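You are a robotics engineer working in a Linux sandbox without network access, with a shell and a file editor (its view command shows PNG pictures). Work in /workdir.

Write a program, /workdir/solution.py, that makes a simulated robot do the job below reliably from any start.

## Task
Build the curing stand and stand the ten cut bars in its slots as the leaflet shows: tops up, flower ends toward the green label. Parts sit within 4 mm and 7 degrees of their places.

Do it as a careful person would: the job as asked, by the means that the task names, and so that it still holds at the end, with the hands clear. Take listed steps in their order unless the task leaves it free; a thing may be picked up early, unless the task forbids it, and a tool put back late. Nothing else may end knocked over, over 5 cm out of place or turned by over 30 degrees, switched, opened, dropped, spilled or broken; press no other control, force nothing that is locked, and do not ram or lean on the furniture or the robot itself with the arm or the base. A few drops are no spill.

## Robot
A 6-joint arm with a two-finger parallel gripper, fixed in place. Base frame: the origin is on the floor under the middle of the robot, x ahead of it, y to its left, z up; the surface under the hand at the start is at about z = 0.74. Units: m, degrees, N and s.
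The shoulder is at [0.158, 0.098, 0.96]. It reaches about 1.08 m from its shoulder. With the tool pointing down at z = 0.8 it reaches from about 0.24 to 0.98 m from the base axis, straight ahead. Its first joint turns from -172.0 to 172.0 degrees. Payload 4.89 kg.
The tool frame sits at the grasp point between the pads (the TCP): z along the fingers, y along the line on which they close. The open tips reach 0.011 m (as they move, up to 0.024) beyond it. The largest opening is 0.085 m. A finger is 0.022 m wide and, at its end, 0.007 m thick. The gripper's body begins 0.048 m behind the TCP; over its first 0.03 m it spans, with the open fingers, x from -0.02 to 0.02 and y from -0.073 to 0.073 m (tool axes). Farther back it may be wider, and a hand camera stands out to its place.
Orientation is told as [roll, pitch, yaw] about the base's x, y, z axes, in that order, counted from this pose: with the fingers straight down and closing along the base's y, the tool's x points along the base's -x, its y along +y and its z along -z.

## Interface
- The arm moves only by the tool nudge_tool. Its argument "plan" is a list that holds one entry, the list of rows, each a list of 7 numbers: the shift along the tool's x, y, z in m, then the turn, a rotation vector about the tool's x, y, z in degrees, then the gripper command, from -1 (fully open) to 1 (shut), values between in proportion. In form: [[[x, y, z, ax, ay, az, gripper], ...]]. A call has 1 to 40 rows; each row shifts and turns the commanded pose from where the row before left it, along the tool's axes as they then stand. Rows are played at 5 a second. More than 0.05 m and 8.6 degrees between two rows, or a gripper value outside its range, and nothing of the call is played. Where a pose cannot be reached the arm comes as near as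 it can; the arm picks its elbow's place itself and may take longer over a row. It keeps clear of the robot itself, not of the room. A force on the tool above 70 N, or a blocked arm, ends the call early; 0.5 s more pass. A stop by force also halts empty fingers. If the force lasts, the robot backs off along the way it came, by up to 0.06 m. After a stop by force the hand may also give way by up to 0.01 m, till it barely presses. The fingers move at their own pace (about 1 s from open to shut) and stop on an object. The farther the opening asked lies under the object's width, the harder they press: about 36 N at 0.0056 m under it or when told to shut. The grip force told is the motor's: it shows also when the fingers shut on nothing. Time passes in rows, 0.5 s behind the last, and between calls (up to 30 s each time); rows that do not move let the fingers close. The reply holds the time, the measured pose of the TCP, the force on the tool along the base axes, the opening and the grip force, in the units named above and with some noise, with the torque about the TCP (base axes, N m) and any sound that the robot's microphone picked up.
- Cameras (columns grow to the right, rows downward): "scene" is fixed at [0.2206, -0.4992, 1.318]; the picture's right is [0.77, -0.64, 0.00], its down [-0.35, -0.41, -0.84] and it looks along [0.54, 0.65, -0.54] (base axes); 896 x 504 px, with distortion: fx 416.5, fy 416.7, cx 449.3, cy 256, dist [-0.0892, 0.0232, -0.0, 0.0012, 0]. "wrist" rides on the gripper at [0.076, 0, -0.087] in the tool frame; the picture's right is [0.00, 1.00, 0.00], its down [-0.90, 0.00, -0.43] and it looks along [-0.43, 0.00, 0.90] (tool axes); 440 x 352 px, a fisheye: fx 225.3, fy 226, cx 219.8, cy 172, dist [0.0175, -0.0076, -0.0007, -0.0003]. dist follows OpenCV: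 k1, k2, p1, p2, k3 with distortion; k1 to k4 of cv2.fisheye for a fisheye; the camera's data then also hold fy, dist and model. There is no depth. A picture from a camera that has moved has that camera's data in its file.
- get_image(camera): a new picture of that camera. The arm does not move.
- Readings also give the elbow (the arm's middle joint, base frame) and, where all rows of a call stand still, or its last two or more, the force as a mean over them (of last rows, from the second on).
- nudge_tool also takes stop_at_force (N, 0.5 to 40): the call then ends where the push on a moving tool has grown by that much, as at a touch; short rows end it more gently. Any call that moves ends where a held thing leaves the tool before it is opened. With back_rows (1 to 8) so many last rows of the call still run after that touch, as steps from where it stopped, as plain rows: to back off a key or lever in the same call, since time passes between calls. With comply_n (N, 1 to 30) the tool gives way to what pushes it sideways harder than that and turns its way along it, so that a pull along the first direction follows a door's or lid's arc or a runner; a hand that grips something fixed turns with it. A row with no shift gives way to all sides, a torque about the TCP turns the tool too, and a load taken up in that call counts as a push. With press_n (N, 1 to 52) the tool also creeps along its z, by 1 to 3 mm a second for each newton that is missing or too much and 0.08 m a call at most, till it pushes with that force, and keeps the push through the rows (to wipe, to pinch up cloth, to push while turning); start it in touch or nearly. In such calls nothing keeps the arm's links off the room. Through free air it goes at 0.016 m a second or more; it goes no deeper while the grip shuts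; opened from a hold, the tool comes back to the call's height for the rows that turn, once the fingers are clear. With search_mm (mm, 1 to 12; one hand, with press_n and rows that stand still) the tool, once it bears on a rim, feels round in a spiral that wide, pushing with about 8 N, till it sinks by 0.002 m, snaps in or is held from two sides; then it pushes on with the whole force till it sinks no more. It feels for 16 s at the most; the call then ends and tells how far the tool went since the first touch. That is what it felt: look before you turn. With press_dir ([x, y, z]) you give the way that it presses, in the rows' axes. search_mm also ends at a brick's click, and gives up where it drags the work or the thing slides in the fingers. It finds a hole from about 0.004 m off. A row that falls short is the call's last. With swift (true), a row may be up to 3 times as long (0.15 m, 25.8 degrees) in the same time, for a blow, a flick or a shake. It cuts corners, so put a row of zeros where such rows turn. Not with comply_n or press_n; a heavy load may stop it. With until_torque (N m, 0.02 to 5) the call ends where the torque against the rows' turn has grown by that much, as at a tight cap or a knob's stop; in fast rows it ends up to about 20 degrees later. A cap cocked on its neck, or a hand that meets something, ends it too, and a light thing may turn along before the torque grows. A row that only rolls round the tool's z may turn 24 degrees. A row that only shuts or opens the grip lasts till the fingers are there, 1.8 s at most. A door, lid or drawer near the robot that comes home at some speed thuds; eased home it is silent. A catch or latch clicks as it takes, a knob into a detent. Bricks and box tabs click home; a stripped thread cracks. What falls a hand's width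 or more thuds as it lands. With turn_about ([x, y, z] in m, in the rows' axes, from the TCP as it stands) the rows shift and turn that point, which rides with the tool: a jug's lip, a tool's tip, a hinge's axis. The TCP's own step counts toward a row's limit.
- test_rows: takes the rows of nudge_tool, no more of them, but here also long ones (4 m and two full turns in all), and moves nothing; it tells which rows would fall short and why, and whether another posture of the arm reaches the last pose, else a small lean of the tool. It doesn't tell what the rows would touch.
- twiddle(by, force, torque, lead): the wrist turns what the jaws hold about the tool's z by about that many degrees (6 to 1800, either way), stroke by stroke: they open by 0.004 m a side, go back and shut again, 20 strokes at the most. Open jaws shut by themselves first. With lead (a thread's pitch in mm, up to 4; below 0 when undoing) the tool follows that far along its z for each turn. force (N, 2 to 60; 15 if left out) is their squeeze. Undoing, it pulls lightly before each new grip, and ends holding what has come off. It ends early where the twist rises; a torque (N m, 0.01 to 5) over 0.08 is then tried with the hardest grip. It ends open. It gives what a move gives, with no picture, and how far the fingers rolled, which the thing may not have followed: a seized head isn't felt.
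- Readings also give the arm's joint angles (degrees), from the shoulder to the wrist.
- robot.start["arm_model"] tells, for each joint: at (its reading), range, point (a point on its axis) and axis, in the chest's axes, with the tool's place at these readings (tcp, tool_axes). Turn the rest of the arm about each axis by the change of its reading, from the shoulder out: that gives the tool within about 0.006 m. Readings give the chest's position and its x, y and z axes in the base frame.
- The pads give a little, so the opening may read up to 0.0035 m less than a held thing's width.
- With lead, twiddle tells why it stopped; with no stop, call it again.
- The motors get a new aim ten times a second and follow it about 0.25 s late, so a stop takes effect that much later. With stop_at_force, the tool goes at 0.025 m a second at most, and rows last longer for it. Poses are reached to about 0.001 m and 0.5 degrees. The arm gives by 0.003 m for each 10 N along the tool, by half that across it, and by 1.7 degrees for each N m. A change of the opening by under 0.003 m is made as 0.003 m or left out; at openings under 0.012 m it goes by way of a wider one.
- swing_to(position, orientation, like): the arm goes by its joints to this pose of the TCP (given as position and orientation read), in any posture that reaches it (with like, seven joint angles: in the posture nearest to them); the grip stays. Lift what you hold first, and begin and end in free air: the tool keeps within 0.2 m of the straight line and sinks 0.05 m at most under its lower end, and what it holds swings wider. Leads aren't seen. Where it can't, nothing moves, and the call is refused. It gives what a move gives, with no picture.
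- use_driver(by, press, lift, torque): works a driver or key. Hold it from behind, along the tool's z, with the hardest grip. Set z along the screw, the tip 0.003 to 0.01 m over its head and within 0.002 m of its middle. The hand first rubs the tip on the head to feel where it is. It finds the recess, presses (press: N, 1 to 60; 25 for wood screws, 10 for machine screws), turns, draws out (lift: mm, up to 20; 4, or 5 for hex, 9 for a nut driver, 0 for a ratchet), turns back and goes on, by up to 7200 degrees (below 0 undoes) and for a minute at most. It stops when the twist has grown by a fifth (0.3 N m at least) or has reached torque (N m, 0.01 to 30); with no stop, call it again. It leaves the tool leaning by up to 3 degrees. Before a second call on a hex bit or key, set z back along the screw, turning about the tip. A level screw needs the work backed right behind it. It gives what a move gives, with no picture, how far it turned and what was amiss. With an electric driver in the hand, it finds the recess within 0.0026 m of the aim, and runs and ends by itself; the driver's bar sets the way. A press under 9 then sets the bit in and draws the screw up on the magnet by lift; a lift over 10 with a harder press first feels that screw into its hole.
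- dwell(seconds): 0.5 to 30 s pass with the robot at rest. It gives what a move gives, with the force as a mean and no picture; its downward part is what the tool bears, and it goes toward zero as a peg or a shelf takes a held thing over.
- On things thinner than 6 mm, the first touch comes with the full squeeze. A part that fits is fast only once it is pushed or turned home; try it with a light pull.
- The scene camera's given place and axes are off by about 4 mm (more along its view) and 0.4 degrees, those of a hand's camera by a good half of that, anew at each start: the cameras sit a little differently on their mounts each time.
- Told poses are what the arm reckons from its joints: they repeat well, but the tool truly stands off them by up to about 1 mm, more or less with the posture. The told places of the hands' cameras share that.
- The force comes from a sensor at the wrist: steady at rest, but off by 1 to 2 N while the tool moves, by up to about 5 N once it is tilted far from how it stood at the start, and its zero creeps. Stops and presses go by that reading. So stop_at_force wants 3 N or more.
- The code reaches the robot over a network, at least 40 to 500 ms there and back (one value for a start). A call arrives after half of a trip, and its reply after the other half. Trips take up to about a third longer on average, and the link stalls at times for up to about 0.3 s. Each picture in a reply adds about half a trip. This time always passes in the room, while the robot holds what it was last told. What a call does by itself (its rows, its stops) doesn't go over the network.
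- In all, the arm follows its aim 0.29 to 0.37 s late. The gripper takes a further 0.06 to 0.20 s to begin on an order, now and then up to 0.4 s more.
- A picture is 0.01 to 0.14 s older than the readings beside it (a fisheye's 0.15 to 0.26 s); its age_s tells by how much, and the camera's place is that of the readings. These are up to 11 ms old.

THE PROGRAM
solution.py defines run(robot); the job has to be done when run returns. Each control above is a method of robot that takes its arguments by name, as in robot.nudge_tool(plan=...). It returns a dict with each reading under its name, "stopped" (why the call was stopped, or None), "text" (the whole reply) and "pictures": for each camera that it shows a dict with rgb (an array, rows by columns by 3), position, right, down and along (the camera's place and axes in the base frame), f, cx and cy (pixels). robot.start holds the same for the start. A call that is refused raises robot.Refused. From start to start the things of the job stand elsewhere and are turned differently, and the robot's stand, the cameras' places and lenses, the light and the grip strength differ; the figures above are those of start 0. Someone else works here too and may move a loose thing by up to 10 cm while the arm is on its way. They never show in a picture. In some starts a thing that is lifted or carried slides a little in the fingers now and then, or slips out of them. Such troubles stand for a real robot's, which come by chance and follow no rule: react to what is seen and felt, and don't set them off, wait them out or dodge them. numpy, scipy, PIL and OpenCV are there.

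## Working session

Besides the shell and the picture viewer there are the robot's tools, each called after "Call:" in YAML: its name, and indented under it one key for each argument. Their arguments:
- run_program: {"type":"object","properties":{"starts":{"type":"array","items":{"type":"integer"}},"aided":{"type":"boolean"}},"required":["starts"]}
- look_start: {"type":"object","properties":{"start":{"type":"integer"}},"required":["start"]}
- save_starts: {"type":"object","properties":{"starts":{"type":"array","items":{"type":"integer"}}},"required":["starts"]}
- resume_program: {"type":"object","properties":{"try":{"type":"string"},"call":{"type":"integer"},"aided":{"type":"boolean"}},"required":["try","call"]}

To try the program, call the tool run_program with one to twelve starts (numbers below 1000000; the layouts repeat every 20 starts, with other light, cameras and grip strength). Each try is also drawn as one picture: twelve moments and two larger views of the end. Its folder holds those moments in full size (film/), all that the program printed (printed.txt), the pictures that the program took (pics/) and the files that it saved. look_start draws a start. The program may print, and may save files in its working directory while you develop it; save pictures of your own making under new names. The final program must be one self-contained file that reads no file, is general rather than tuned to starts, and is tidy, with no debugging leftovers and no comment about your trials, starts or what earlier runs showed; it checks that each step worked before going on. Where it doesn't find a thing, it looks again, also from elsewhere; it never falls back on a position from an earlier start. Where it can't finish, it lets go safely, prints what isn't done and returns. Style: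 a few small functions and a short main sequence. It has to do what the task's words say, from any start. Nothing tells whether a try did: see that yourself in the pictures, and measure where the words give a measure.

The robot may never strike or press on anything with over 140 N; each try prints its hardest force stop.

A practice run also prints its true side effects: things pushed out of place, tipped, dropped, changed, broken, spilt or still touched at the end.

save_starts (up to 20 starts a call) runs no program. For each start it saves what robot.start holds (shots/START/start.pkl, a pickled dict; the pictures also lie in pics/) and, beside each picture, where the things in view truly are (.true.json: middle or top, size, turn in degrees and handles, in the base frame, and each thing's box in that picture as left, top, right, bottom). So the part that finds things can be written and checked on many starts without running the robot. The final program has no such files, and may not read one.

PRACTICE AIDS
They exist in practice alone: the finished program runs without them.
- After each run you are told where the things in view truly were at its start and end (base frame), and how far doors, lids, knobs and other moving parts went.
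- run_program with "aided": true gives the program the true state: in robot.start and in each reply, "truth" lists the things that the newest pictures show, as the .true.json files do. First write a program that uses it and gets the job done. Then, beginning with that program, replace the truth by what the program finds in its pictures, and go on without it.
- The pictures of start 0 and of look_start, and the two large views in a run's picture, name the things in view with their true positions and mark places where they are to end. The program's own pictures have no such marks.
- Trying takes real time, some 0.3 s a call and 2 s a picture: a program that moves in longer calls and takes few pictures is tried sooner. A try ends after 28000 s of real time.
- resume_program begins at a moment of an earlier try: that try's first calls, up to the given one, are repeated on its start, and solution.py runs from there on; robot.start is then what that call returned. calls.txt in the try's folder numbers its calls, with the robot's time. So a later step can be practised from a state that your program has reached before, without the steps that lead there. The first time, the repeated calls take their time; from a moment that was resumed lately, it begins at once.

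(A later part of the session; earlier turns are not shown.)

```bash
cd /workdir && cat src/b_models.py
```

```text
# ---------------------------------------------------------------- shapes

MAT, WOOD, CREAM, GREEN, DARK, RED, WHITE = range(7)
HOLES = np.array([(x, y, 0) for x in (0.042, -0.042) for y in (-0.128, 0.128)])
SLOTS = 0.045 * np.arange(-2, 3)[:, None] * Y
BASE_PLATE, DECK_PLATE, RAIL, BOARD_PLATE, POST_SHAFT = 0.018, 0.012, 0.014, 0.009, 0.1
DECK_HEIGHT = BASE_PLATE + POST_SHAFT
LEVEL, FREE = np.array([1, 1, 0, 0, 0, 1]), np.ones(6)


def box(x, y, z):
    """Lower and upper corner; a single number is a half width."""
    return np.array([v if np.ndim(v) else (-v, v) for v in (x, y, z)]).T


def shell(boxes, pitch):
    """Points on the faces of boxes."""
    points = []
    for low, high in boxes:
        grid = mesh(*[np.linspace(a, b, int(np.ceil((b - a) / pitch)) + 1) for a, b in zip(low, high)])
        points.append(grid[((grid == low) | (grid == high)).any(1)])
    return np.concatenate(points)


def patch(corner, u, v, colour, pitch):
    """Skin samples of a parallelogram, as rows of position, normal times area, and colour."""
    cells = mesh(*[(np.arange(n) + 0.5) / n for n in np.ceil(np.linalg.norm([u, v], axis=1) / pitch - 0.01)])
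    return np.c_[corner + cells @ [u, v], np.tile([*np.cross(u, v) / len(cells), colour], (len(cells), 1))]


def moved_skin(poses, skin):
    points, normals, colours = np.hsplit(skin, [3, 6])
    return np.concatenate([np.c_[carry(pose, points), normals @ pose[:3, :3].T, colours] for pose in poses])


def band(x, y, z, width, colour):
    """A level strip all round a rectangle of these half sizes."""
    half = np.r_[patch((x, -y, z), width * X, (2 * y + width) * Y, colour, 0.005),
                 patch((-x - width, y, z), (2 * x + width) * X, width * Y, colour, 0.005)]
    return moved_skin(turn("z", [0, 180]), half)


def slab_skin(x, y, z, border):
    return np.r_[band(x - border, y - border, z, border, WOOD), band(x + 0.002, y + 0.002, z / 2, 0.022, MAT)]


def block_skin(x, y, z):
    """Wood on all sides."""
    sides = np.r_[patch((x, -y, 0), 2 * y * Y, z * Z, WOOD, 0.006), patch((x, y, 0), -2 * x * X, z * Z, WOOD, 0.006)]
    top = patch((-x, -y, z), 2 * x * X, 2 * y * Y, WOOD, 0.006)
    return np.r_[moved_skin(turn("z", [0, 180]), sides), moved_skin([np.eye(4), raised(DOWN, z)], top)]


def bar_skin(pitch=0.003):
    """The flower end points to -x and the ragged green top to +z."""
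    along, *borders = np.array([[-39, -26, -13, -6, 2, 16, 39], [0] * 7, [31, 29, 28, 25, 21.5, 18, 10.5],
                                [36, 40, 42.5, 44, 45.5, 48, 51], [65, 66, 68, 74, 72, 66, 63]]) / 1000

    def layers(x):
        z = [np.interp(x, along, border) - 0.038 for border in borders]
        return list(zip(z, z[1:], (DARK, CREAM, GREEN)))

    skin = [patch((-0.039, -0.0125, -0.038), 0.025 * Y, 0.078 * X, DARK, pitch)]
    for x in np.arange(-0.039, 0.038, pitch):
        near, far = layers(x)[2][1], layers(x + pitch)[2][1]
        skin.append(patch((x, -0.0125, near), (pitch, 0, far - near), 0.025 * Y, GREEN, pitch))
        for low, high, colour in layers(x + pitch / 2):
            skin.append(patch((x, -0.0125, low), pitch * X, (high - low) * Z, colour, pitch))
            skin.append(patch((x, 0.0125, low), (high - low) * Z, pitch * X, colour, pitch))
    for end in (-1, 1):
        for low, high, colour in layers(0.039 * end):
            skin.append(patch((0.039 * end, -0.0125 * end, low), 0.025 * end * Y, (high - low) * Z, colour, pitch))
    return np.concatenate(skin)


def post_skin(sides=24):
    outline = [(0, -0.064), (0.003, -0.064), (0.0047, -0.061), (0.0047, -0.05), (0.008, -0.05)]
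    outline += [(r, -z) for r, z in outline[::-1]]
    strip = []
    for (r, z), (next_r, next_z) in zip(outline, outline[1:]):
        width = np.pi * (r + next_r) / sides
        strip.append(patch((r, -width / 2, z), width * Y, (next_r - r, 0, next_z - z), RED, 0.0025))
    return moved_skin(turn("z", np.arange(sides) * 360 / sides), np.concatenate(strip))


def leaflet_skin():
    sheet = frame((0.095, 0, 0.133)) @ turn("y", -54.5)
    beside = patch((-0.16, -0.255, 0), 0.15 * X, 0.04 * Y, MAT, 0.005)
    return np.r_[moved_skin(sheet @ turn("y", [0, 180]), band(0.133, 0.18, 0, 0.03, WHITE)),
                 patch((-0.035, -0.25, 0), 0.03 * X, 0.5 * Y, MAT, 0.005),
                 moved_skin([sheet, frame(0.47 * Y) @ sheet], beside)]


def plate_edges(top):
    """Points where a plate's wood ends, each with the way to the darker side."""
    edges = [(*hole + top * Z + 0.005 * way, *-way) for hole in HOLES for way in turn("z", range(0, 360, 30))[:, :3, 0]]
    for side in (-1, 1):
        edges += [(x, 0.14 * side, top, 0, side, 0) for x in np.linspace(-0.05, 0.05, 16)]
        edges += [(0.055 * side, y, top, side, 0, 0) for y in np.linspace(-0.136, 0.136, 45)]
        edges += [(x, y - 0.0225 + 0.0075 * side, top + RAIL, 0, side, 0) for x in (-0.02, 0.02) for y in SLOTS[1:, 1]]
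    return np.array(edges)


def tip_reach(opening):
    """How far the finger tips stand beyond the TCP."""
    return np.sqrt(0.057 ** 2 - (opening / 2 - 0.006) ** 2) - 0.033


def hand_boxes(opening):
    """The boxes of both fingers, and those of the body with its camera."""
    y, tip = opening / 2, tip_reach(opening)
    finger = np.array([box(0.011, (y, y + 0.007), (tip - 0.038, tip)),
                       box(0.007, (y + 0.007, y + 0.013), (tip - 0.038, tip - 0.006)),
                       box(0.014, (y, y + 0.018), (tip - 0.056, tip - 0.038)),
                       box(0.011, (y + 0.018, y + 0.034), (tip - 0.056, tip - 0.042)),
                       box(0.018, (y / 2 + 0.003, y / 2 + 0.052), (tip - 0.078, tip - 0.056))])
    body = [box(0.02, 0.02, (-0.06, -0.046)), box(0.021, y / 3 + 0.061, (-0.08, -0.056)),
            box(0.038, 0.045, (-0.11, -0.08)), box(0.036, 0.036, (-0.2, -0.11)),
            box((0.038, 0.097), 0.022, (-0.115, -0.075)), box((-0.058, -0.038), 0.022, (-0.115, -0.08))]
    return np.r_[finger, np.sort(finger * (1, -1, 1), axis=1)], np.array(body)


def plate_boxes(top):
    """The slab, the two long rails and the dividers between the slots."""
    height, dividers = (top, top + RAIL), 0.045 * np.arange(-2.5, 3)[:, None] + (-0.0075, 0.0075)
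    return ([box(0.055, 0.14, (0, top))] + [box(x, 0.113, height) for x in ((-0.049, -0.042), (0.042, 0.049))]
            + [box(0.042, y, height) for y in np.clip(dividers, -0.113, 0.113)])


def slot_leans():
    """A bar's poses, from its seat, when it leans over sideways in its slot."""
    angles = np.arange(-40, 41, 5)
    sine, cosine = np.sin(np.radians(angles)), np.cos(np.radians(angles))
    aside = 0.034 * sine + 0.0125 * (cosine - 1) * np.sign(angles)
    return frame(np.c_[0 * sine, -aside, 0.038 * (cosine - 1) + 0.0125 * np.abs(sine)]) @ turn("x", angles)


def leaflet_boxes():
    """Steps that wrap the leaning sheet, finest at its foot."""
    heights = np.r_[0, 0.005, 0.013, np.arange(1, 11) * 0.027]
    return [box((0.001 + 0.71 * low, 0.2), 0.21, (low, high)) for low, high in zip(heights, heights[1:])]


class Kind:
    """Shape and looks of a thing; rests are the ways it may lie after a fall."""

    def __init__(self, name, boxes, skin, colour, rests=None, edges=None):
        self.name, self.boxes, self.colour, self.rests, self.edges = name, np.array(boxes), colour, rests, edges
        self.skin = RANDOM.permutation(skin).astype(np.float32)
        self.shell, self.trunk, self.corners = shell(self.boxes, 0.01), shell(boxes[:1], 0.01), shell(self.boxes, 9)
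        self.freedom = FREE if colour in (RED, GREEN) else LEVEL
        self.radius = np.linalg.norm(self.shell, axis=1).max()


class Thing:
    """A thing on the table, its pose (None while unknown), how often it was set aside, and whether it got away."""

    def __init__(self, kind, pose=None):
        self.kind, self.pose, self.waits, self.fallen = kind, pose, 0, False


BASE = Kind("base", plate_boxes(BASE_PLATE), slab_skin(0.055, 0.14, BASE_PLATE, 0.02), WOOD,
            edges=plate_edges(BASE_PLATE))
DECK = Kind("deck", plate_boxes(DECK_PLATE), slab_skin(0.055, 0.14, DECK_PLATE, 0.02), WOOD,
            edges=plate_edges(DECK_PLATE))
DECK_BODY = Kind("deck", DECK.boxes, block_skin(0.055, 0.14, DECK_PLATE), WOOD, rests=turn("y", [0, 25, 25, 55]))
BOARD = Kind("board", [box(0.11, 0.13, (0, BOARD_PLATE)), box((0.06, 0.09), 0.065, (0, 0.025))],
             slab_skin(0.11, 0.13, BOARD_PLATE, 0.025), WOOD)
LEAFLET = Kind("leaflet", leaflet_boxes(), leaflet_skin(), WHITE)
WALL = Kind("wall", [box((0, 1.5), 0.3, (0, 0.9))], np.zeros((0, 7)), MAT)
POST = Kind("post", [box(0.0075, 0.0075, 0.05), box(0.0045, 0.0045, 0.064)], post_skin(), RED,
            rests=turn("y", [0, 90, 90]))
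BAR = Kind("bar", [box(0.039, 0.0125, (-0.038, 0.028)), box((-0.016, 0.012), 0.0125, (0.028, 0.036))],
           bar_skin(), GREEN, rests=np.r_[turn("y", [0, 90, -90, -90, 180]), turn("x", [90, -90])])
```

```bash
cd /workdir && cat src/c_vision.py
```

```text
# ---------------------------------------------------------------- seeing

# One row for each colour: softmax weights on all pair products of 1 and the colour features.
COLOUR_WEIGHTS = np.array([
@@W@@], np.float32)
# Cream gets the benefit of the doubt, as it looks like wood in dull light.
FAVOUR = np.float32([0, 0, 3, 0, 0, 0, 0])
# The least chance of each colour where the glare is over its limit.
BLOWN_OUT, GLARE_LIMIT = np.float32([[0.5, 0.45, 0.7, 0.5, 0, 0, 0.9], [0.9, 0.9, 0.9, 0.3, 1, 1, 0.9]])


def colour_features(rgb):
    """Redness, yellowness, brightness and glare of each pixel."""
    smooth = cv2.GaussianBlur(rgb.astype(np.float32), (0, 0), 0.7)
    r, g, b = np.moveaxis(np.log(smooth + 6), -1, 0)
    glare = np.clip((smooth - 243) / 11, 0, 1).mean(-1)
    return np.stack([r - g, g - b, g - np.percentile(g[:200], 75), glare], -1)


def mat_tint(images):
    """The colour cast, read off the table's mat, which is the least red thing in view."""
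    pixels = np.concatenate([colour_features(rgb)[:200].reshape(-1, 4) for rgb in images])
    pixels = pixels[(pixels[:, 2] > -0.8) & (pixels[:, 3] == 0)]
    return np.median(pixels[pixels[:, 0] < np.percentile(pixels[:, 0], 10) + 0.025], axis=0) * np.float32([1, 1, 0, 0])


def colour_maps(rgb, tint):
    """For each colour a map that runs from -1 (surely not) to 1 (surely so)."""
    features = np.dstack([np.ones(rgb.shape[:2], np.float32), colour_features(rgb) - tint])
    first, second = np.triu_indices(5)
    chances = softmax(features[..., first] * features[..., second] @ COLOUR_WEIGHTS.T, axis=-1)
    chances = (1 + FAVOUR) * chances / (1 + FAVOUR * chances)
    chances = np.maximum(chances, BLOWN_OUT * (features[..., 4:] > GLARE_LIMIT))
    return np.array([cv2.GaussianBlur(2 * chance - 1, (0, 0), 0.8) for chance in np.moveaxis(chances, -1, 0)])


class Lens:
    """The wrist camera's fisheye, its colour cast and its error of mounting."""

    def __init__(self, picture):
        self.focal, self.centre = np.float32([picture["f"], picture["fy"]]), np.float32([picture["cx"], picture["cy"]])
        self.bend = np.float32([*picture["dist"][::-1], 1])
        self.height, self.width = picture["rgb"].shape[:2]
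        self.mount, self.tint = np.eye(4), None
        flat = (mesh(range(0, self.height, 2), range(0, self.width, 2))[:, ::-1] + 0.5 - self.centre) / self.focal
        angle = radius = np.linalg.norm(flat, axis=1, keepdims=True)
        for _ in range(6):
            angle = radius / np.polyval(self.bend, angle ** 2)
        self.rays = np.float32(np.c_[flat / radius * np.sin(angle), np.cos(angle)])
        inside = (radius < 1.04).reshape(self.height // 2, -1)
        self.inside = np.pad(inside[2:-2, 2:-2], 2).ravel()

    def project(self, points):
        radius = np.sqrt(points[..., :1] ** 2 + points[..., 1:2] ** 2) + 1e-9
        angle = np.arctan2(radius, points[..., 2:])
        return points[..., :2] * (angle * np.polyval(self.bend, angle ** 2) / radius) * self.focal + self.centre

    def trace(self, pose, boxes):
        """The distance along each ray to boxes that have this pose in the camera's frame."""
        depth = np.full(len(self.rays), 9, np.float32)
        eye, axes = inverse(pose)[:3, 3], np.float32(pose[:3, :3])
        for corners in np.float32(boxes - eye):
            middle = corners.mean(0)
            slack = middle @ middle - ((corners[1] - middle) ** 2).sum()
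            near = np.flatnonzero(self.rays @ (axes @ middle) > (np.sqrt(slack) if slack > 0 else -9))
            low, high = corners[..., None] / (axes.T @ self.rays[near].T + 1e-9)
            enter, leave = np.minimum(low, high).max(0), np.maximum(low, high).min(0)
            depth[near] = np.minimum(depth[near], np.where((0 < enter) & (enter < leave), enter, 9))
        return depth


class View:
    """One picture, with what is known to stand in front of the thing looked for."""

    def __init__(self, lens, picture, hand, opening):
        self.lens, self.rgb = lens, picture["rgb"]
        self.told = frame(picture["position"], np.array([picture[axis] for axis in ("right", "down", "along")]).T)
        fingers, body = hand_boxes(opening)
        self.hand = lens.inside * lens.trace(inverse(self.camera) @ hand, np.r_[fingers, body[:3]] + box(*[0.001] * 3))
        self.traces = {}

    @property
    def camera(self):
        return self.told @ self.lens.mount

    def maps(self):
        return np.concatenate(colour_maps(self.rgb, self.lens.tint))

    def focus(self, kind, others):
        """Hide what the others cover, and count little what shows another thing of the same colour."""
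        self.depth, self.worth = self.hand, np.ones_like(self.hand)
        for other in others:
            key = other.pose.tobytes() + self.lens.mount.tobytes()
            if key not in self.traces:
                self.traces[key] = self.lens.trace(inverse(self.camera) @ other.pose, other.kind.boxes)
            self.depth = np.minimum(self.depth, self.traces[key])
            if kind and other.kind.colour == kind.colour:
                self.worth[self.traces[key] < 9] = 0.25

    def locate(self, points):
        """Pixels, their worth (0 where hidden) and the distances of points in the camera's frame."""
        pixels = np.clip(self.lens.project(points), 0, np.float32([self.lens.width - 1, self.lens.height - 1]))
        cell = (pixels / 2 + 0.25).astype(np.int32)
        cell = cell[..., 1] * (self.lens.width // 2) + cell[..., 0]
        distance = np.sqrt(np.einsum("...i,...i", points, points))
        return pixels, self.worth[cell] * (distance < self.depth[cell] + 0.002), distance

    def compare(self, poses, skin):
        """Pixel counts for a skin at each pose: agreeing less disagreeing, in sight, and in all."""
        poses = np.float32(inverse(self.camera) @ poses)
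        pixels, worth, distance = self.locate(carry(poses, skin[:, :3]))
        eyes = -np.einsum("kij,ki->kj", poses[:, :3, :3], poses[:, :3, 3])
        facing = np.maximum(eyes @ skin[:, 3:6].T - (skin[:, :3] * skin[:, 3:6]).sum(1), 0)
        pixels[..., 1] += skin[:, 6] * self.lens.height
        area = facing * self.lens.focal.prod() / (distance * distance * distance)
        match = cv2.remap(self.maps, np.float32(pixels), None, cv2.INTER_LINEAR)
        return (match * worth * area).sum(1), (worth * area).sum(1), area.sum(1) + 1e-6

    def vote(self, points, colour):
        """How surely each point shows the colour: 0 where it is hidden."""
        pixels, worth, _ = self.locate(np.float32(carry(inverse(self.camera), points)))
        u, v = np.moveaxis(np.rint(pixels).astype(int), -1, 0)
        return np.clip(self.maps[v + colour * self.lens.height, u], -np.ceil(worth), worth)

    def edges(self, plate, reach):
        """A plate's edges within reach pixels: their model points, pixels and normals, and how many should show."""
        pose, model = inverse(self.camera) @ plate.pose, plate.kind.edges
        points = carry(pose, model[:, :3])
        pixels, worth, distance = self.locate(points)
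        onward = carry(pose, model[:, :3] + 1e-4 * np.cross(Z, model[:, 3:]))
        normals = unit(self.lens.project(onward) - self.lens.project(points))[:, ::-1] * (-1, 1)
        offsets = np.arange(-reach - 1, reach + 1.01, 0.1)
        lines = np.float32(pixels[:, None] + offsets[:, None] * normals[:, None])
        light = cv2.remap(cv2.GaussianBlur(np.float32(self.rgb[..., 0]), (0, 0), 0.7), lines, None, cv2.INTER_CUBIC)
        drop = light[:, :-20] - light[:, 20:]
        best = (drop / (16 + offsets[10:-10] ** 2)).argmax(1)
        sight = unit(inverse(pose)[:3, 3] - model[:, :3])
        rays = model[:, None, :3] + np.linspace(0.002, 0.028, 14)[:, None] * sight[:, None]
        shown = (worth > 0) & (sight[:, 2] > 0.5) & (box_distance(rays, plate.kind.boxes).min(1) > 0.0008)
        found = shown & (drop.max(1) > 0.06 * light.max(1)) & (best > 0) & (best < drop.shape[1] - 1)
        return model[found, :3], lines[found, best[found] + 10], normals[found], shown.sum()


def box_distance(points, boxes):
    gaps = [np.abs(points - corners.mean(0)) - (corners[1] - corners[0]) / 2 for corners in boxes]
    return np.min([np.linalg.norm(np.maximum(gap, 0), axis=-1) + np.minimum(gap.max(-1), 0) for gap in gaps], axis=0)


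def focus(views, kind, others):
    for view in views:
        view.focus(kind, others)


def evidence(kind, poses, views, samples=None):
    return np.stack([view.compare(poses, kind.skin[:samples]) for view in views], axis=1)


def judge(kind, pose, views):
    """Agreement from -1 to 1, how many whole views' worth is in sight, and how many views vouch for the pose."""
    net, shown, whole = evidence(kind, pose[None], views)[..., 0]
    return net.sum() / max(shown.sum(), 1), (shown / whole).sum(), (net > 0.12 * whole).sum()


def climb(score, poses, spread, rounds, tries):
    """Improve each pose by random steps that shrink to a sixth of the spread."""
    for size in np.geomspace(1, 1 / 6, rounds):
        steps = RANDOM.normal(size=(len(poses), tries // 2, 6)) * spread * size
        steps = np.concatenate([steps, -steps], axis=1)
        values = score((poses[:, None] @ twist(steps)).reshape(-1, 4, 4)).reshape(len(poses), -1)
        poses = poses @ twist(np.take_along_axis(steps, np.argsort(-values)[:, :tries // 5, None], 1).mean(1))
    return poses


def shortlist(score, poses, count):
    """The poses that score best; they are scored in small batches to spare memory."""
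    values = np.concatenate([score(batch) for batch in np.array_split(poses, len(poses) // 500 + 1)])
    return poses[np.argsort(-values)[:count]]


def spread_of(kind, distance, freedom):
    return distance * freedom * np.r_[1, 1, 3 if kind is POST else 1, [1.5 / kind.radius] * 3]


def overlap(kind, poses, others):
    """A penalty for each pose at which a thing would sink into the table or the others."""
    return -50 * np.minimum(clearance(carry(poses, kind.trunk), -0.001, others), 0) if others else 0


def fit(kind, pose, views, freedom=FREE, stiffness=0.0, step=0.002, others=()):
    """Refine a pose by colours, keeping it out of the others; stiffness holds it back where the views say little."""
    pixels = evidence(kind, pose[None], views)[2].sum()

    def score(poses):
        distance, angle = apart(poses, pose)
        doubt = stiffness * np.hypot(distance / 0.001, angle / 2) + overlap(kind, poses, others)
        return evidence(kind, poses, views)[0].sum(0) - pixels * doubt

    return climb(score, pose[None], spread_of(kind, step, freedom), 16, 30)[0]


def fit_row(seats, views, others):
    """The bars seen in a row of slots. They are fitted together, as they may lean on each other."""
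    row = {}
    for slot in [*range(len(seats))] * 4:
        row.pop(slot, None)
        poses, neighbours = seats[slot] @ slot_leans(), list(row.values())
        focus(views, BAR, others + neighbours)
        net, _, whole = evidence(BAR, poses, views).sum(1)
        scores = net / whole.mean() - overlap(BAR, poses, neighbours) / 2
        if scores.max() > 0.05:
            row[slot] = Thing(BAR, poses[scores.argmax()])
    return list(row.values())


def support(things, views, others):
    """How many more pixels speak for these things than against them."""
    total = 0
    for thing in things:
        focus(views, None, [other for other in others + things if other is not thing])
        total += evidence(thing.kind, thing.pose[None], views)[0].sum()
    return total


def texture(rgb):
    """Fine detail, free of shading and of contrast."""
    light = np.log(np.float32(rgb).mean(-1) + 8)
    detail = cv2.GaussianBlur(light, (0, 0), 0.8) - cv2.GaussianBlur(light, (0, 0), 2)
    return detail / np.sqrt(cv2.GaussianBlur(detail ** 2, (0, 0), 3) + 0.001)


def track(kind, pose, before, after, freedom):
    """Follow a held thing from one view to a later one, in the camera's frame; a mere pixel's drift is ignored."""
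    lens = before.lens
    depth = lens.trace(pose, kind.boxes - box(0.002, 0.002, 0))
    points = carry(inverse(pose), RANDOM.permutation((lens.rays * depth[:, None])[depth < before.hand])[:900])
    if len(points) < 30:
        return pose

    def pixels(poses):
        return np.float32(lens.project(carry(poses, points)))

    pattern = unit(cv2.remap(texture(before.rgb), pixels(pose[None]), None, cv2.INTER_LINEAR))[0]
    image = texture(after.rgb)

    def score(poses):
        distance, angle = apart(poses, pose)
        doubt = 0.02 * np.hypot(distance / 0.001, angle) ** 0.5 + 0.004 * angle
        return unit(cv2.remap(image, pixels(poses), None, cv2.INTER_LINEAR)) @ pattern - doubt

    steps = RANDOM.uniform(-1, 1, (12000, 6)) * RANDOM.random((12000, 1)) ** 0.3
    poses = pose @ twist(steps * np.repeat([0.045, 0.3], 3) * freedom)
    poses = climb(score, np.r_[[pose], shortlist(score, poses, 8)], spread_of(kind, 0.001, freedom), 20, 20)
    best = poses[score(poses).argmax()]
    return best if np.linalg.norm((pixels(best) - pixels(pose)).mean(0)) > 2 else pose


def guesses(kind, views, spot, reach, freedom, count=6000):
    """Random poses that put the kind's telling colour where the views agree on seeing it."""
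    points = RANDOM.uniform((-reach, -reach, 0), (reach, reach, 0.23), (120000, 3)) + (*spot[:2], TABLE)
    votes = np.array([view.vote(points, kind.colour) for view in views])
    weights = np.maximum(np.minimum(votes, 2 * votes).sum(0) - 0.9, 0).astype(float) ** 2
    weights *= (points[:, 0] > 0.33) & (np.hypot(points[:, 0], points[:, 1]) < {LEAFLET: 2, POST: 1.16}.get(kind, 1.03))
    if not weights.any():
        return np.zeros((0, 4, 4))
    seeds = RANDOM.choice(points, count, p=weights / weights.sum())
    if freedom is LEVEL:
        poses = turn("z", RANDOM.uniform(-50, 50, count))
    else:
        tilts = RANDOM.normal(size=(count, 6)) * (0, 0, 0, 1, 1, 0) * RANDOM.choice([0, 0, 0.5], (count, 1))
        poses = turn("z", RANDOM.uniform(-180, 180, count)) @ twist(tilts) @ RANDOM.choice(kind.rests, count)
    marks = RANDOM.choice(kind.skin[kind.skin[:, 6] == kind.colour, :3], (count, 1))
    poses[:, :3, 3] = seeds - carry(poses, marks)[:, 0]
    if freedom is LEVEL:
        poses[:, 2, 3] = TABLE + (kind is DECK) * RANDOM.choice([0, 0, DECK_HEIGHT], count)
    return poses


def search(kind, views, others, spot, reach, freedom):
    """The pose near a spot that the views support best and that no other thing takes up."""
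    core = kind.boxes[0].mean(0) + mesh(*[(-0.25, 0, 0.25)] * 3) * np.ptp(kind.boxes[0], axis=0)
    poses = guesses(kind, views, spot, reach, freedom)
    for keep, samples, step in ((60, 120, 0.12), (8, 400, 0.06), (1, None, 0.03)):
        poses = poses[clearance(carry(poses, core), 0, others) > 0]
        if freedom is FREE:
            poses = poses[clearance(carry(poses, kind.shell[::1 + len(poses) // 400]), 0, others) < 0.008 + 0.1 * step]
        if not len(poses):
            return None

        def score(poses):
            net, _, whole = evidence(kind, poses, views, samples)
            return (net / whole).sum(0)

        poses = climb(score, shortlist(score, poses, keep), spread_of(kind, step * kind.radius, freedom), 8, 16)
    return poses[0]


def search_deck(views, spot):
    """The pose near a spot, at any tilt, at which the deck covers the most wood; None if that is too little."""
    def score(poses):
        return evidence(DECK_BODY, poses, views, 400)[0].sum(0)

    poses = guesses(DECK_BODY, views, spot, 0.17, FREE)
    if not len(poses):
        return None
    for keep, step in ((60, 0.02), (10, 0.01), (3, 0.004)):
        poses = climb(score, shortlist(score, poses, keep), spread_of(DECK, step, FREE), 12, 20)
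    pose = fit(DECK_BODY, shortlist(score, poses, 1)[0], views, step=0.004)
    deck = Thing(DECK, pose if pose[2, 2] > 0 else pose @ frame(DECK_PLATE * Z) @ DOWN)
    match = align([deck], views, FREE)
    agreement, shown, _ = judge(DECK_BODY, deck.pose, views)
    return deck.pose if match > 0.3 and agreement > 0.5 and shown > 1.2 else None


def align(plates, views, freedom=LEVEL, calibrate=False):
    """Fit plates, and the camera's mount if asked, to edges. Gives the share of edges that then match."""
    lens, starts = views[0].lens, [plate.pose for plate in plates]
    mount, scale = lens.mount, np.array([FREE * calibrate] + [freedom] * len(plates)) * np.repeat([0.001, 0.005], 3)

    def misfit(values, edges):
        changes = twist(values.reshape(-1, 6) * scale)
        lens.mount = mount @ changes[0]
        for plate, start, change in zip(plates, starts, changes[1:]):
            plate.pose = start @ change
        errors = [(lens.project(carry(inverse(view.camera) @ plate.pose, points)) - pixels) * normals
                  for view, plate, points, pixels, normals, _ in edges]
        return np.r_[np.concatenate(errors).sum(1), 0.2 * values]

    values = np.zeros(scale.size)
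    for reach in (7, 4, 2):
        edges = [(view, plate, *view.edges(plate, reach)) for view in views for plate in plates]
        values = least_squares(misfit, values, loss="cauchy", f_scale=reach / 5, args=(edges,), max_nfev=30).x
        matched = (np.abs(misfit(values, edges)[:-values.size]) < 1).sum()
    shown = sum(edge[-1] for edge in edges)
    return (matched + 0.35 * max(30 - shown, 0)) / max(shown, 30)


def clearance(points, radii, things, floor=TABLE):
    """The least gap between spheres and the table or the things, for each set of spheres."""
    gaps = points[..., 2] - floor
    (x, y, z), margin = np.moveaxis(points, -1, 0).copy(), np.max(radii) + 0.02
    for thing in things:
        corners = carry(thing.pose, thing.kind.corners)
        low, high = corners.min(0) - margin, corners.max(0) + margin
        near = (low[0] < x) & (x < high[0]) & (low[1] < y) & (y < high[1]) & (z < high[2])
        gaps[near] = np.minimum(gaps[near], box_distance(carry(inverse(thing.pose), points[near]), thing.kind.boxes))
    return (gaps - radii).min(-1)
```

```bash
cd /workdir && cat src/d_plan.py
```

```text
# ---------------------------------------------------------------- planning

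HOVER, POISE = 0.06, 0.04
LIFTS = np.array([0, 0.015, 0.035, 0.06, 0.09, 0.125, 0.165, 0.21, 0.26])
Grip = collections.namedtuple("Grip", "width opening grasps costs")
Plan = collections.namedtuple("Plan", "cost grip start grasp goal")


@functools.cache
def hand_spheres(opening):
    fingers, body = hand_boxes(opening)
    fingers, body = shell(fingers, 0.012), shell(body, 0.022)
    return np.r_[fingers, body], np.r_[np.full(len(fingers), 0.001), np.full(len(body), 0.005)]


def cargo(kind, grasp, hand):
    """A held part's points in the tool's frame: as they are, and as they would be after sliding down a little."""
    points = carry(inverse(grasp), kind.shell)
    return points, points - (0.006 if kind is DECK else 0.018) * hand[2, :3]


def loaded_spheres(opening, load):
    points, radii = hand_spheres(opening)
    return np.concatenate([points, *load]), np.r_[radii, np.full(sum(map(len, load)), 0.004)]


def room(poses, opening, things, load=(), spare=0.0):
    """The gap that hand, arm and load keep to everything at each pose; negative where it is out of reach."""
    points, radii = loaded_spheres(opening, load)
    reached, links = posture(poses, spare)
    gaps = np.where(reached, clearance(links, 0.066, things), -1)
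    todo = np.flatnonzero(gaps > 0)
    for part in np.array_split(todo, len(todo) // 200 + 1):
        gaps[part] = clearance(carry(poses[part], points), radii, things)
    return gaps


def exits(pose, direction, opening, things, load):
    """Free poses on a straight way out, short of where hand or load would catch on a thing."""
    lifts, lengths = LIFTS, np.arange(0, LIFTS[-1], 0.004)
    points, radii = loaded_spheres(opening, load[:1])
    swept = carry(pose, points) + lengths[:, None, None] * direction
    for thing in things:
        gaps = clearance(swept, radii, [thing], floor=0)
        lifts = lifts[lifts < lengths[gaps < min(gaps[0], 0.002) - 0.003].min(initial=1)]
    poses = frame(np.outer(lifts, direction)) @ pose
    gaps = room(poses, opening, things, load)
    return poses[(gaps > 0.006) & (np.minimum.accumulate(gaps) > min(gaps[0], 0) - 0.003)]


def route(start, goal, opening, things, load=()):
    """The lowest clear way between two poses, as waypoints, or None. It sets out upward, or else at a slant."""
    ends = exits(goal, Z, opening, things, load)
    for slant in (0, -0.5, 0.5, -2, 2) if len(ends) else ():
        starts = exits(start, unit(Z + slant * np.cross(start[:3, 1], Z)), opening, things, load)
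        arches = itertools.product(starts, ends, (0, 0.05, 0.12))
        for a, b, arch in sorted(arches, key=lambda way: way[0][2, 3] + way[1][2, 3] + 3 * way[2])[:120]:
            way = between(a, b, 0.012)
            top = frame((-arch / 2, 0, arch)) @ way[len(way) // 2]
            if arch:
                way = np.r_[between(a, top, 0.012), between(top, b, 0.012)]
            if all(room(part, opening, things, load).min() > 0.006 for part in (way[::5], way)):
                return [a, top, b, goal] if arch else [a, b, goal]
    return None


def make_grip(kind, width, opening, bites, turns):
    """Tool poses, in a thing's frame, that have the pads on one of the bites and the hand clear of the thing."""
    grasps = (frame(bites)[:, None] @ turns @ frame((0, 0, 0.012 - tip_reach(width)))).reshape(-1, 4, 4)
    costs = 10 * np.repeat(np.linalg.norm(bites, axis=1), len(turns))
    clear = box_distance(carry(grasps, hand_spheres(opening)[0]), kind.boxes).min(1) > 0.0025
    return Grip(width, opening, grasps[clear], costs[clear])


@functools.cache
def grips(kind):
    """The ways to hold a kind of part, and the turns that leave it looking the same."""
    def all_round(step):
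        return turn("zy", [0, 180], range(0, 360, step))

    if kind is DECK:
        return ([make_grip(kind, 0.062, 0.078, [(0, 0, height)], turn("y", leans))
                 for height, leans in ((0.024, [180, 172]), (0.028, [164, 154, 144, 196, 206]))], turn("z", [0, 180]))
    if kind is POST:
        bites = [mesh(0, 0, (0.024, 0.042))]
        bites += [mesh((-depth, depth), 0, (0, 0.02, 0.036, 0.05)) for depth in (0.007, 0.01, 0.0135)]
        return ([make_grip(kind, 0.016, opening, some, turn("y", range(90, 271, 15)))
                 for some in bites for opening in (0.032, 0.022)], turn("xz", [0, 180], range(0, 360, 15)))
    faces = [(x, 0, z) for x in (-0.021, 0.021) for z in (0.013, -0.005, -0.022)] + [(0, 0, 0.02), (0, 0, -0.022)]
    depths = (-0.009, -0.004, 0.004, 0.009)
    ends = mesh(0, depths, (0.012, -0.005, -0.022))
    crest, shoulders = mesh(-0.003, depths, -0.001), mesh((-0.029, 0.029), depths, -0.005)
    return ([make_grip(kind, 0.025, opening, faces, all_round(5)) for opening in (0.04, 0.032)]
            + [make_grip(kind, 0.078, WIDEST, ends, turn("z", 90) @ all_round(10)),
               make_grip(kind, 0.074, WIDEST, crest, turn("x", 90) @ all_round(10)),
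               make_grip(kind, 0.067, WIDEST, shoulders, turn("x", 90) @ all_round(10))], np.eye(4)[None])


def release_opening(grip):
    return min(grip.width + 0.008, grip.opening)


def backed(poses, distance):
    """Tool poses moved upward, but not along the line on which the fingers close."""
    closing = poses[..., :3, 1]
    return frame(distance * unit(1.001 * Z - closing * closing[..., 2:])) @ poses


def strain(poses, width, opening, things, lifts):
    """How awkward it is to come down to each pose and work the fingers there; infinite where it can't be done."""
    flat = poses.reshape(-1, 4, 4)
    gaps = np.full(len(flat), 0.005)
    for lift, fingers in [(0, opening), (0, width)] + [(lift, opening) for lift in lifts]:
        clear = gaps > 0
        gaps[clear] = np.minimum(gaps[clear], room(backed(flat[clear], lift), fingers, things, spare=0.008))
    cost = 1 + flat[:, 2, 2] + np.abs(flat[:, 2, 1]) + (last_joint(flat) / 3) ** 2 + 300 * (0.005 - gaps)
    return np.where(gaps > 0, cost, np.inf).reshape(poses.shape[:-2])


def plans(thing, goals, things, variety):
    """Ways to take a thing and set it down at one of the goals in a single grasp; easy ones first, or varied."""
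    all_grips, twins = grips(thing.kind)
    starts, ends = thing.pose @ twins, (goals[:, None] @ twins).reshape(-1, 4, 4)
    for grip in sorted(all_grips, key=lambda _: RANDOM.random()) if variety > 0.5 else all_grips:
        taking = strain(starts @ grip.grasps[:, None], grip.width, grip.opening, things, (HOVER / 2, HOVER))
        taking += grip.costs[:, None] + variety * RANDOM.random(taking.shape)
        usable = np.flatnonzero(np.isfinite(taking.min(1)))
        usable = usable[::1 + len(usable) * len(ends) // 6000]
        setting = strain(ends @ grip.grasps[usable, None], grip.width, release_opening(grip), things, (POISE,))
        found = [Plan(take.min() + put.min(), grip, starts[take.argmin()], grasp, ends[put.argmin()])
                 for grasp, take, put in zip(grip.grasps[usable], taking[usable], setting) if np.isfinite(put.min())]
        yield from sorted(found, key=lambda plan: plan.cost)[:12:2]
```

```bash
cd /workdir && cat src/e_main.py | head -270
```

```text
# ---------------------------------------------------------------- the workplace

TABLE_MIDDLE = (0.7, 0)
LOOKOUTS = ((0.6, -0.3, 0), (0.72, -0.36, 80), (0.72, -0.04, 80), (0.58, 0, 0), (0.6, 0.32, 0), (0.72, 0.35, -80))


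def is_at(thing, goal):
    offset = inverse(goal) @ thing.pose
    if thing.kind is POST:
        return np.linalg.norm(offset[:3, 3]) < 0.006 and abs(offset[2, 2]) > 0.993
    if thing.kind is DECK:
        return np.linalg.norm(offset[:3, 3]) < 0.005 and min(abs(offset[0, 0]), offset[2, 2]) > 0.999
    return np.linalg.norm(offset[:3, 3]) < 0.005 and offset[0, 0] > 0.993 and offset[2, 2] > 0.98


def near(thing, spot, reach=0.19):
    return thing.pose is not None and np.linalg.norm(thing.pose[:2, 3] - spot[:2]) < reach


def shift(things, plate, pose):
    """Move things along with a plate that is now seen at this pose."""
    change = pose @ inverse(plate.pose)
    for thing in things:
        thing.pose = change @ thing.pose


def label_contrast(pose, views):
    """How much greener the middle of the base's -x side is than its ends, weighted by how well it is seen."""
    side, contrast = mesh(-0.056, np.linspace(-0.135, 0.135, 55), 0.009), 0
    for view in views:
        pixels, worth, distance = view.locate(np.float32(carry(inverse(view.camera) @ pose, side)))
        weights = worth * max(-0.056 - (inverse(pose) @ view.camera)[0, 3], 0) / distance ** 3 + 1e-9
        redness = cv2.remap(colour_features(view.rgb), pixels[None], None, cv2.INTER_LINEAR)[0, :, 0]
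        contrast += weights * (redness - np.average(redness, weights=weights)) @ (np.abs(side[:, 1]) > 0.08)
    return contrast


def read_table(views, things):
    """Walls to keep the arm off the room on both sides of the table, and points well inside its bare mat."""
    xs, ys = np.linspace(0.25, 0.95, 71), np.linspace(-0.85, 0.85, 171)
    grid = mesh(xs, ys, TABLE).reshape(len(xs), len(ys), 3)
    covered = clearance(grid[:, :, None] + 0.01 * Z, 0, things) < 0.009
    mat = cv2.medianBlur(np.uint8(covered | (sum(view.vote(grid, MAT) for view in views) > 0.5)), 3)
    along, across = np.cumsum(mat.mean(1) - 0.3), np.cumsum(mat.mean(0) - 0.3)
    front, right, left = xs[along.argmin()], ys[across.argmin()], ys[across.argmax()]
    walls = [Thing(WALL, frame((x, y, TABLE))) for x, y in ((front - 0.4, left + 0.3), (front + 0.35, right - 0.33))]
    spots = grid[::2, ::2][cv2.erode(mat, np.ones((11, 11)))[::2, ::2] > 0]
    return walls, spots[np.hypot(spots[:, 0], spots[:, 1]) < 0.82]


class Bench:
    """The arm, and what is known of the things on the table."""

    def __init__(self, robot):
        self.robot, self.arm, self.lens = robot, Arm(robot), Lens(robot.start["pictures"]["wrist"])
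        self.things = [Thing(kind) for kind in [BASE, DECK, LEAFLET] + [BOARD] * 2 + [POST] * 4 + [BAR] * 10]
        self.base, self.deck, self.leaflet = self.things[:3]
        self.spots, self.walls, self.roofed = None, [], []

    def known(self, *but):
        return [thing for thing in self.things + self.walls if thing.pose is not None and thing not in but]

    def missing(self, kind=None):
        return [thing for thing in self.things if thing.pose is None and kind in (thing.kind, None)]

    def steps(self):
        """The leaflet's steps in their order: what goes where."""
        level = top = raised(self.base.pose, DECK_HEIGHT)
        if self.deck.pose is not None and is_at(self.deck, level):
            top = min(self.deck.pose @ turn("z", [0, 180]), key=lambda pose: apart(pose, level)[1])
        return [("lower bars", BAR, self.base.pose @ frame(SLOTS + (BASE_PLATE + 0.038) * Z)),
                ("posts", POST, self.base.pose @ frame(HOLES + (BASE_PLATE + POST_SHAFT / 2) * Z)),
                ("upper deck", DECK, level[None]),
                ("upper bars", BAR, top @ frame(SLOTS + (DECK_PLATE + 0.038) * Z))]

    def sitting(self, kind, goal):
        return [thing for thing in self.known() if thing.kind is kind and is_at(thing, goal)]

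    def seated(self):
        steps = self.steps() if self.base.pose is not None else []
        return [thing for _, kind, goals in steps for goal in goals for thing in self.sitting(kind, goal)]

    def open_steps(self):
        for plate in (self.base, self.deck):
            if plate.pose is None:
                raise Trouble(f"the {plate.kind.name} is not in sight")
        steps = [(name, kind, [goal for goal in goals if not self.sitting(kind, goal)])
                 for name, kind, goals in self.steps()]
        return [step for step in steps if step[2]]

    def travel(self, goal, held=None, grasp=None):
        load = cargo(held.kind, grasp, self.arm.aim) if held else ()
        way = route(self.arm.aim, goal, round(self.arm.width, 3) if held else self.arm.opening, self.known(held), load)
        if way is None:
            raise Trouble("there is no clear way")
        if self.arm.move(*way, step=0.025 if held else 0.04, touch=15 if held and self.missing() else None):
            self.arm.aim = self.arm.pose
            raise Trouble("the hand met something on its way")

    def look(self):
        picture = self.robot.get_image(camera="wrist")["pictures"]["wrist"]
        return View(self.lens, picture, self.arm.pose, min(self.arm.width, WIDEST))

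    def look_from(self, stations):
        """One view from each station, taken at the first of its poses that the hand can get to."""
        if apart(stations[-1][0], self.arm.pose) < apart(stations[0][0], self.arm.pose):
            stations = stations[::-1]
        views = []
        for poses in stations:
            for pose in poses[room(poses, WIDEST, self.known(), spare=0.008) > 0.015][:1]:
                if route(self.arm.aim, pose, self.arm.opening, self.known()):
                    self.travel(pose)
                    self.arm.grip(WIDEST)
                    views.append(self.look())
        if len(views) < 2:
            raise Trouble("the hand can't get to where it would see")
        return views

    def overview(self, swing=0):
        """Views of the whole table from high above."""
        above = frame(mesh([0, -0.04, -0.08, -0.12], 0, TABLE + 0.34))
        return self.look_from([above @ frame((x, y, 0)) @ turn("z", yaw + swing) @ DOWN for x, y, yaw in LOOKOUTS])

    def orbit(self, spot, swing=0):
        """Close views of a spot from four sides."""
        level = self.deck.pose[2, 3] if near(self.deck, spot, 0.24) else TABLE + 0.1 * (self.deck.pose is None)
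        facing = frame((*spot[:2], level + 0.03)) @ turn("z", np.degrees(np.arctan2(spot[1], spot[0])) - 12 + swing)
        poses = np.array([frame((0.04 - height * np.tan(np.radians(lean + 20)), 0, height)) @ turn("y", -lean) @ DOWN
                          for lean in (12, 0, -12, -24) for height in (0.17, 0.22, 0.28)])
        centres = facing @ frame(np.outer([0, -0.04, -0.08, -0.14, -0.21, -0.28], X))[:, None]
        return self.look_from([(centres @ turn("z", yaw) @ poses).reshape(-1, 4, 4) for yaw in (-100, -10, 70, 150)])

    def focus(self, views, thing):
        focus(views, thing.kind, self.known(thing))

    def refit(self, thing, views):
        """Fit a thing to the views, and forget its place unless they show it there."""
        others = self.known(thing)
        if thing.kind.edges is not None:
            tilted, match = Thing(thing.kind, thing.pose), align([thing], views)
            if thing.pose[2, 3] > TABLE + 0.001 and (better := align([tilted], views, FREE)) > match + 0.1:
                thing.pose, match = tilted.pose, better
            there = match > 0.4 or thing is self.deck and self.find_deck(views, thing.pose[:3, 3])
        else:
            solids = [] if thing.kind is BOARD else others
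            pose = fit(thing.kind, thing.pose, views, thing.kind.freedom, 0.001, others=solids)
            if thing.kind is POST:
                axis = carry(pose, np.outer(np.linspace(-0.5, 0.5, 21), POST_SHAFT * Z))
                underside = axis - 0.008 * np.hypot(*pose[:2, 2]) * Z
                pose = raised(pose, -min(clearance(underside, 0, others), 0.004))
            agreement, _, witnesses = judge(thing.kind, pose, views)
            if thing in self.seated() and agreement < judge(thing.kind, thing.pose, views)[0] + 0.025:
                pose, witnesses = thing.pose, 2
            thing.pose = pose
            there = agreement > 0.15 and witnesses >= 2 and clearance(carry(pose, thing.kind.shell), 0, others) < 0.012
        if not there:
            thing.pose = None
        return there

    def find(self, thing, views, spot, reach, freedom):
        self.focus(views, thing)
        thing.pose = search(thing.kind, views, self.known(thing), spot, reach, freedom)
        return thing.pose is not None

    def find_missing(self, views, spot, *searches):
        for kind, freedom in searches:
            for thing in self.missing(kind):
                if not (self.find(thing, views, spot, 0.17, freedom) and self.refit(thing, views)):
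                    break

    def find_deck(self, views, spot):
        """Look for the deck lying level, and else for it leaning or askew."""
        if not (self.find(self.deck, views, spot, 0.17, LEVEL) and align([self.deck], views) > 0.65):
            self.deck.pose = search_deck(views, spot)
        return self.deck.pose is not None

    def check(self, views, spot):
        """Check on what should be near a spot, and find what is missing."""
        for thing in self.known(*self.roofed)[::-1]:
            if near(thing, spot) and thing.kind not in (LEAFLET, WALL):
                self.focus(views, thing)
                if judge(thing.kind, thing.pose, views)[1] > 0.8:
                    self.refit(thing, views)
        self.find_missing(views, spot, (BASE, LEVEL), (BOARD, LEVEL), (BAR, FREE), (POST, FREE))

    def follow_stand(self, views):
        """Move the stand, with all that sits in it, to where its top plate matches best."""
        def trial(pose):
            shift(stand, self.base, pose)
            self.focus(views, plate)
            seen = Thing(plate.kind, plate.pose)
            return align([seen], views), seen.pose

        stand, was = [self.base] + self.seated(), self.base.pose
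        plate, others = self.deck if self.deck in stand else self.base, self.known(*stand)
        top = [thing for thing in stand if thing.pose[2, 3] >= plate.pose[2, 3]]
        skin = np.concatenate([moved_skin([inverse(was) @ thing.pose], thing.kind.skin) for thing in top])
        whole = Kind("stand", BASE.boxes, skin[skin[:, 5] > 1e-6], WOOD)
        trials = [(0.55, plate.pose), trial(was)]
        for reach in (0.24, 0.18):
            if trials[-1][0] < 0.8:
                focus(views, whole, others)
                if (pose := search(whole, views, others, was[:3, 3], reach, LEVEL)) is not None:
                    trials.append(trial(pose))
        shift(stand, plate, max(trials, key=lambda found: found[0])[1])

    def check_row(self, views, seats):
        """Read a row of slots anew if it is in disorder, and keep the reading that the views support best."""
        bars = [t for t in self.known() if t.kind is BAR and apart(t.pose, seats)[0].min() < 0.04]
        if self.missing(BAR) or set(bars) - set(self.seated()):
            others, free = self.known(*bars), bars + self.missing(BAR)
            rows = [bars, fit_row(seats, views, others), fit_row(seats[::-1], views, others)]
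            rows = [row for row in rows if len(bars) <= len(row) <= len(free)]
            for bar, seen in zip(free, max(rows, key=lambda row: support(row, views, others))):
                bar.pose = seen.pose

    def survey(self, spot, swing=0, afresh=False):
        """Look round a spot and bring what is known of it up to date; afresh, the loose parts are found anew."""
        views = self.orbit(spot, swing)
        for thing in self.known(*self.seated()):
            if afresh and thing.kind in (BAR, POST) and near(thing, spot, 0.14):
                thing.pose = None
        if self.deck.pose is None and not self.find_deck(views, spot):
            return
        covered = self.base.pose is not None and apart(self.deck.pose, raised(self.base.pose, 0.14))[0] < 0.09
        if near(self.base, spot) and (self.deck in self.seated() or not covered):
            self.follow_stand(views)
        self.roofed = [t for t in self.seated() + [self.base] if covered and t.pose[2, 3] < TABLE + 0.1]
        self.check(views, spot)
        if near(self.base, spot):
            self.check_row(views, self.steps()[-1 if self.roofed else 0][2])
        self.check(views, spot)

    def take_stock(self, places, swing=0, afresh=False):
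        """Survey the places, then wherever the overview hints at a missing thing."""
        for pose in places:
            if pose is not None:
                self.survey(pose[:3, 3], swing, afresh)
        views, fruitless = self.missing() and self.overview(swing), 0
        while self.missing() and fruitless < 3:
            wanted = self.missing()
            hint = Thing(wanted[fruitless % len(wanted)].kind)
            if self.find(hint, views, TABLE_MIDDLE, 0.6, hint.kind.freedom):
                with contextlib.suppress(Trouble):
                    self.survey(hint.pose[:3, 3], swing - 25 * fruitless)
            fruitless += len(self.missing()) >= len(wanted)

    def calibrate(self, views):
        """Tell the base from the deck by its height, and its front by the label; fit the camera's mount to both."""
        for poses in itertools.permutations([self.base.pose, self.deck.pose]):
            self.lens.mount, self.base.pose, self.deck.pose = np.eye(4), *poses
            focus(views, BASE, [])
            if align([self.base, self.deck], views, calibrate=True) > 0.75:
                self.focus(views, self.base)
                self.base.pose = max(self.base.pose @ turn("z", [0, 180]), key=lambda pose: label_contrast(pose, views))
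                return
        raise Trouble("the plates do not match their models")

    def first_look(self, swing=0):
        """Find the large things and the table's edges, calibrate, and find the rest."""
        views = self.overview(swing)
        self.lens.mount, self.lens.tint = np.eye(4), mat_tint([view.rgb for view in views])
        for thing in self.known():
            thing.pose = None
        for thing in self.things[:5]:
            area = (self.base.pose[:3, 3] + 0.3 * X, 0.35) if thing.kind is LEAFLET else (TABLE_MIDDLE, 0.55)
            if not self.find(thing, views, *area, LEVEL):
                raise Trouble(f"the {thing.kind.name} is not in sight")
```

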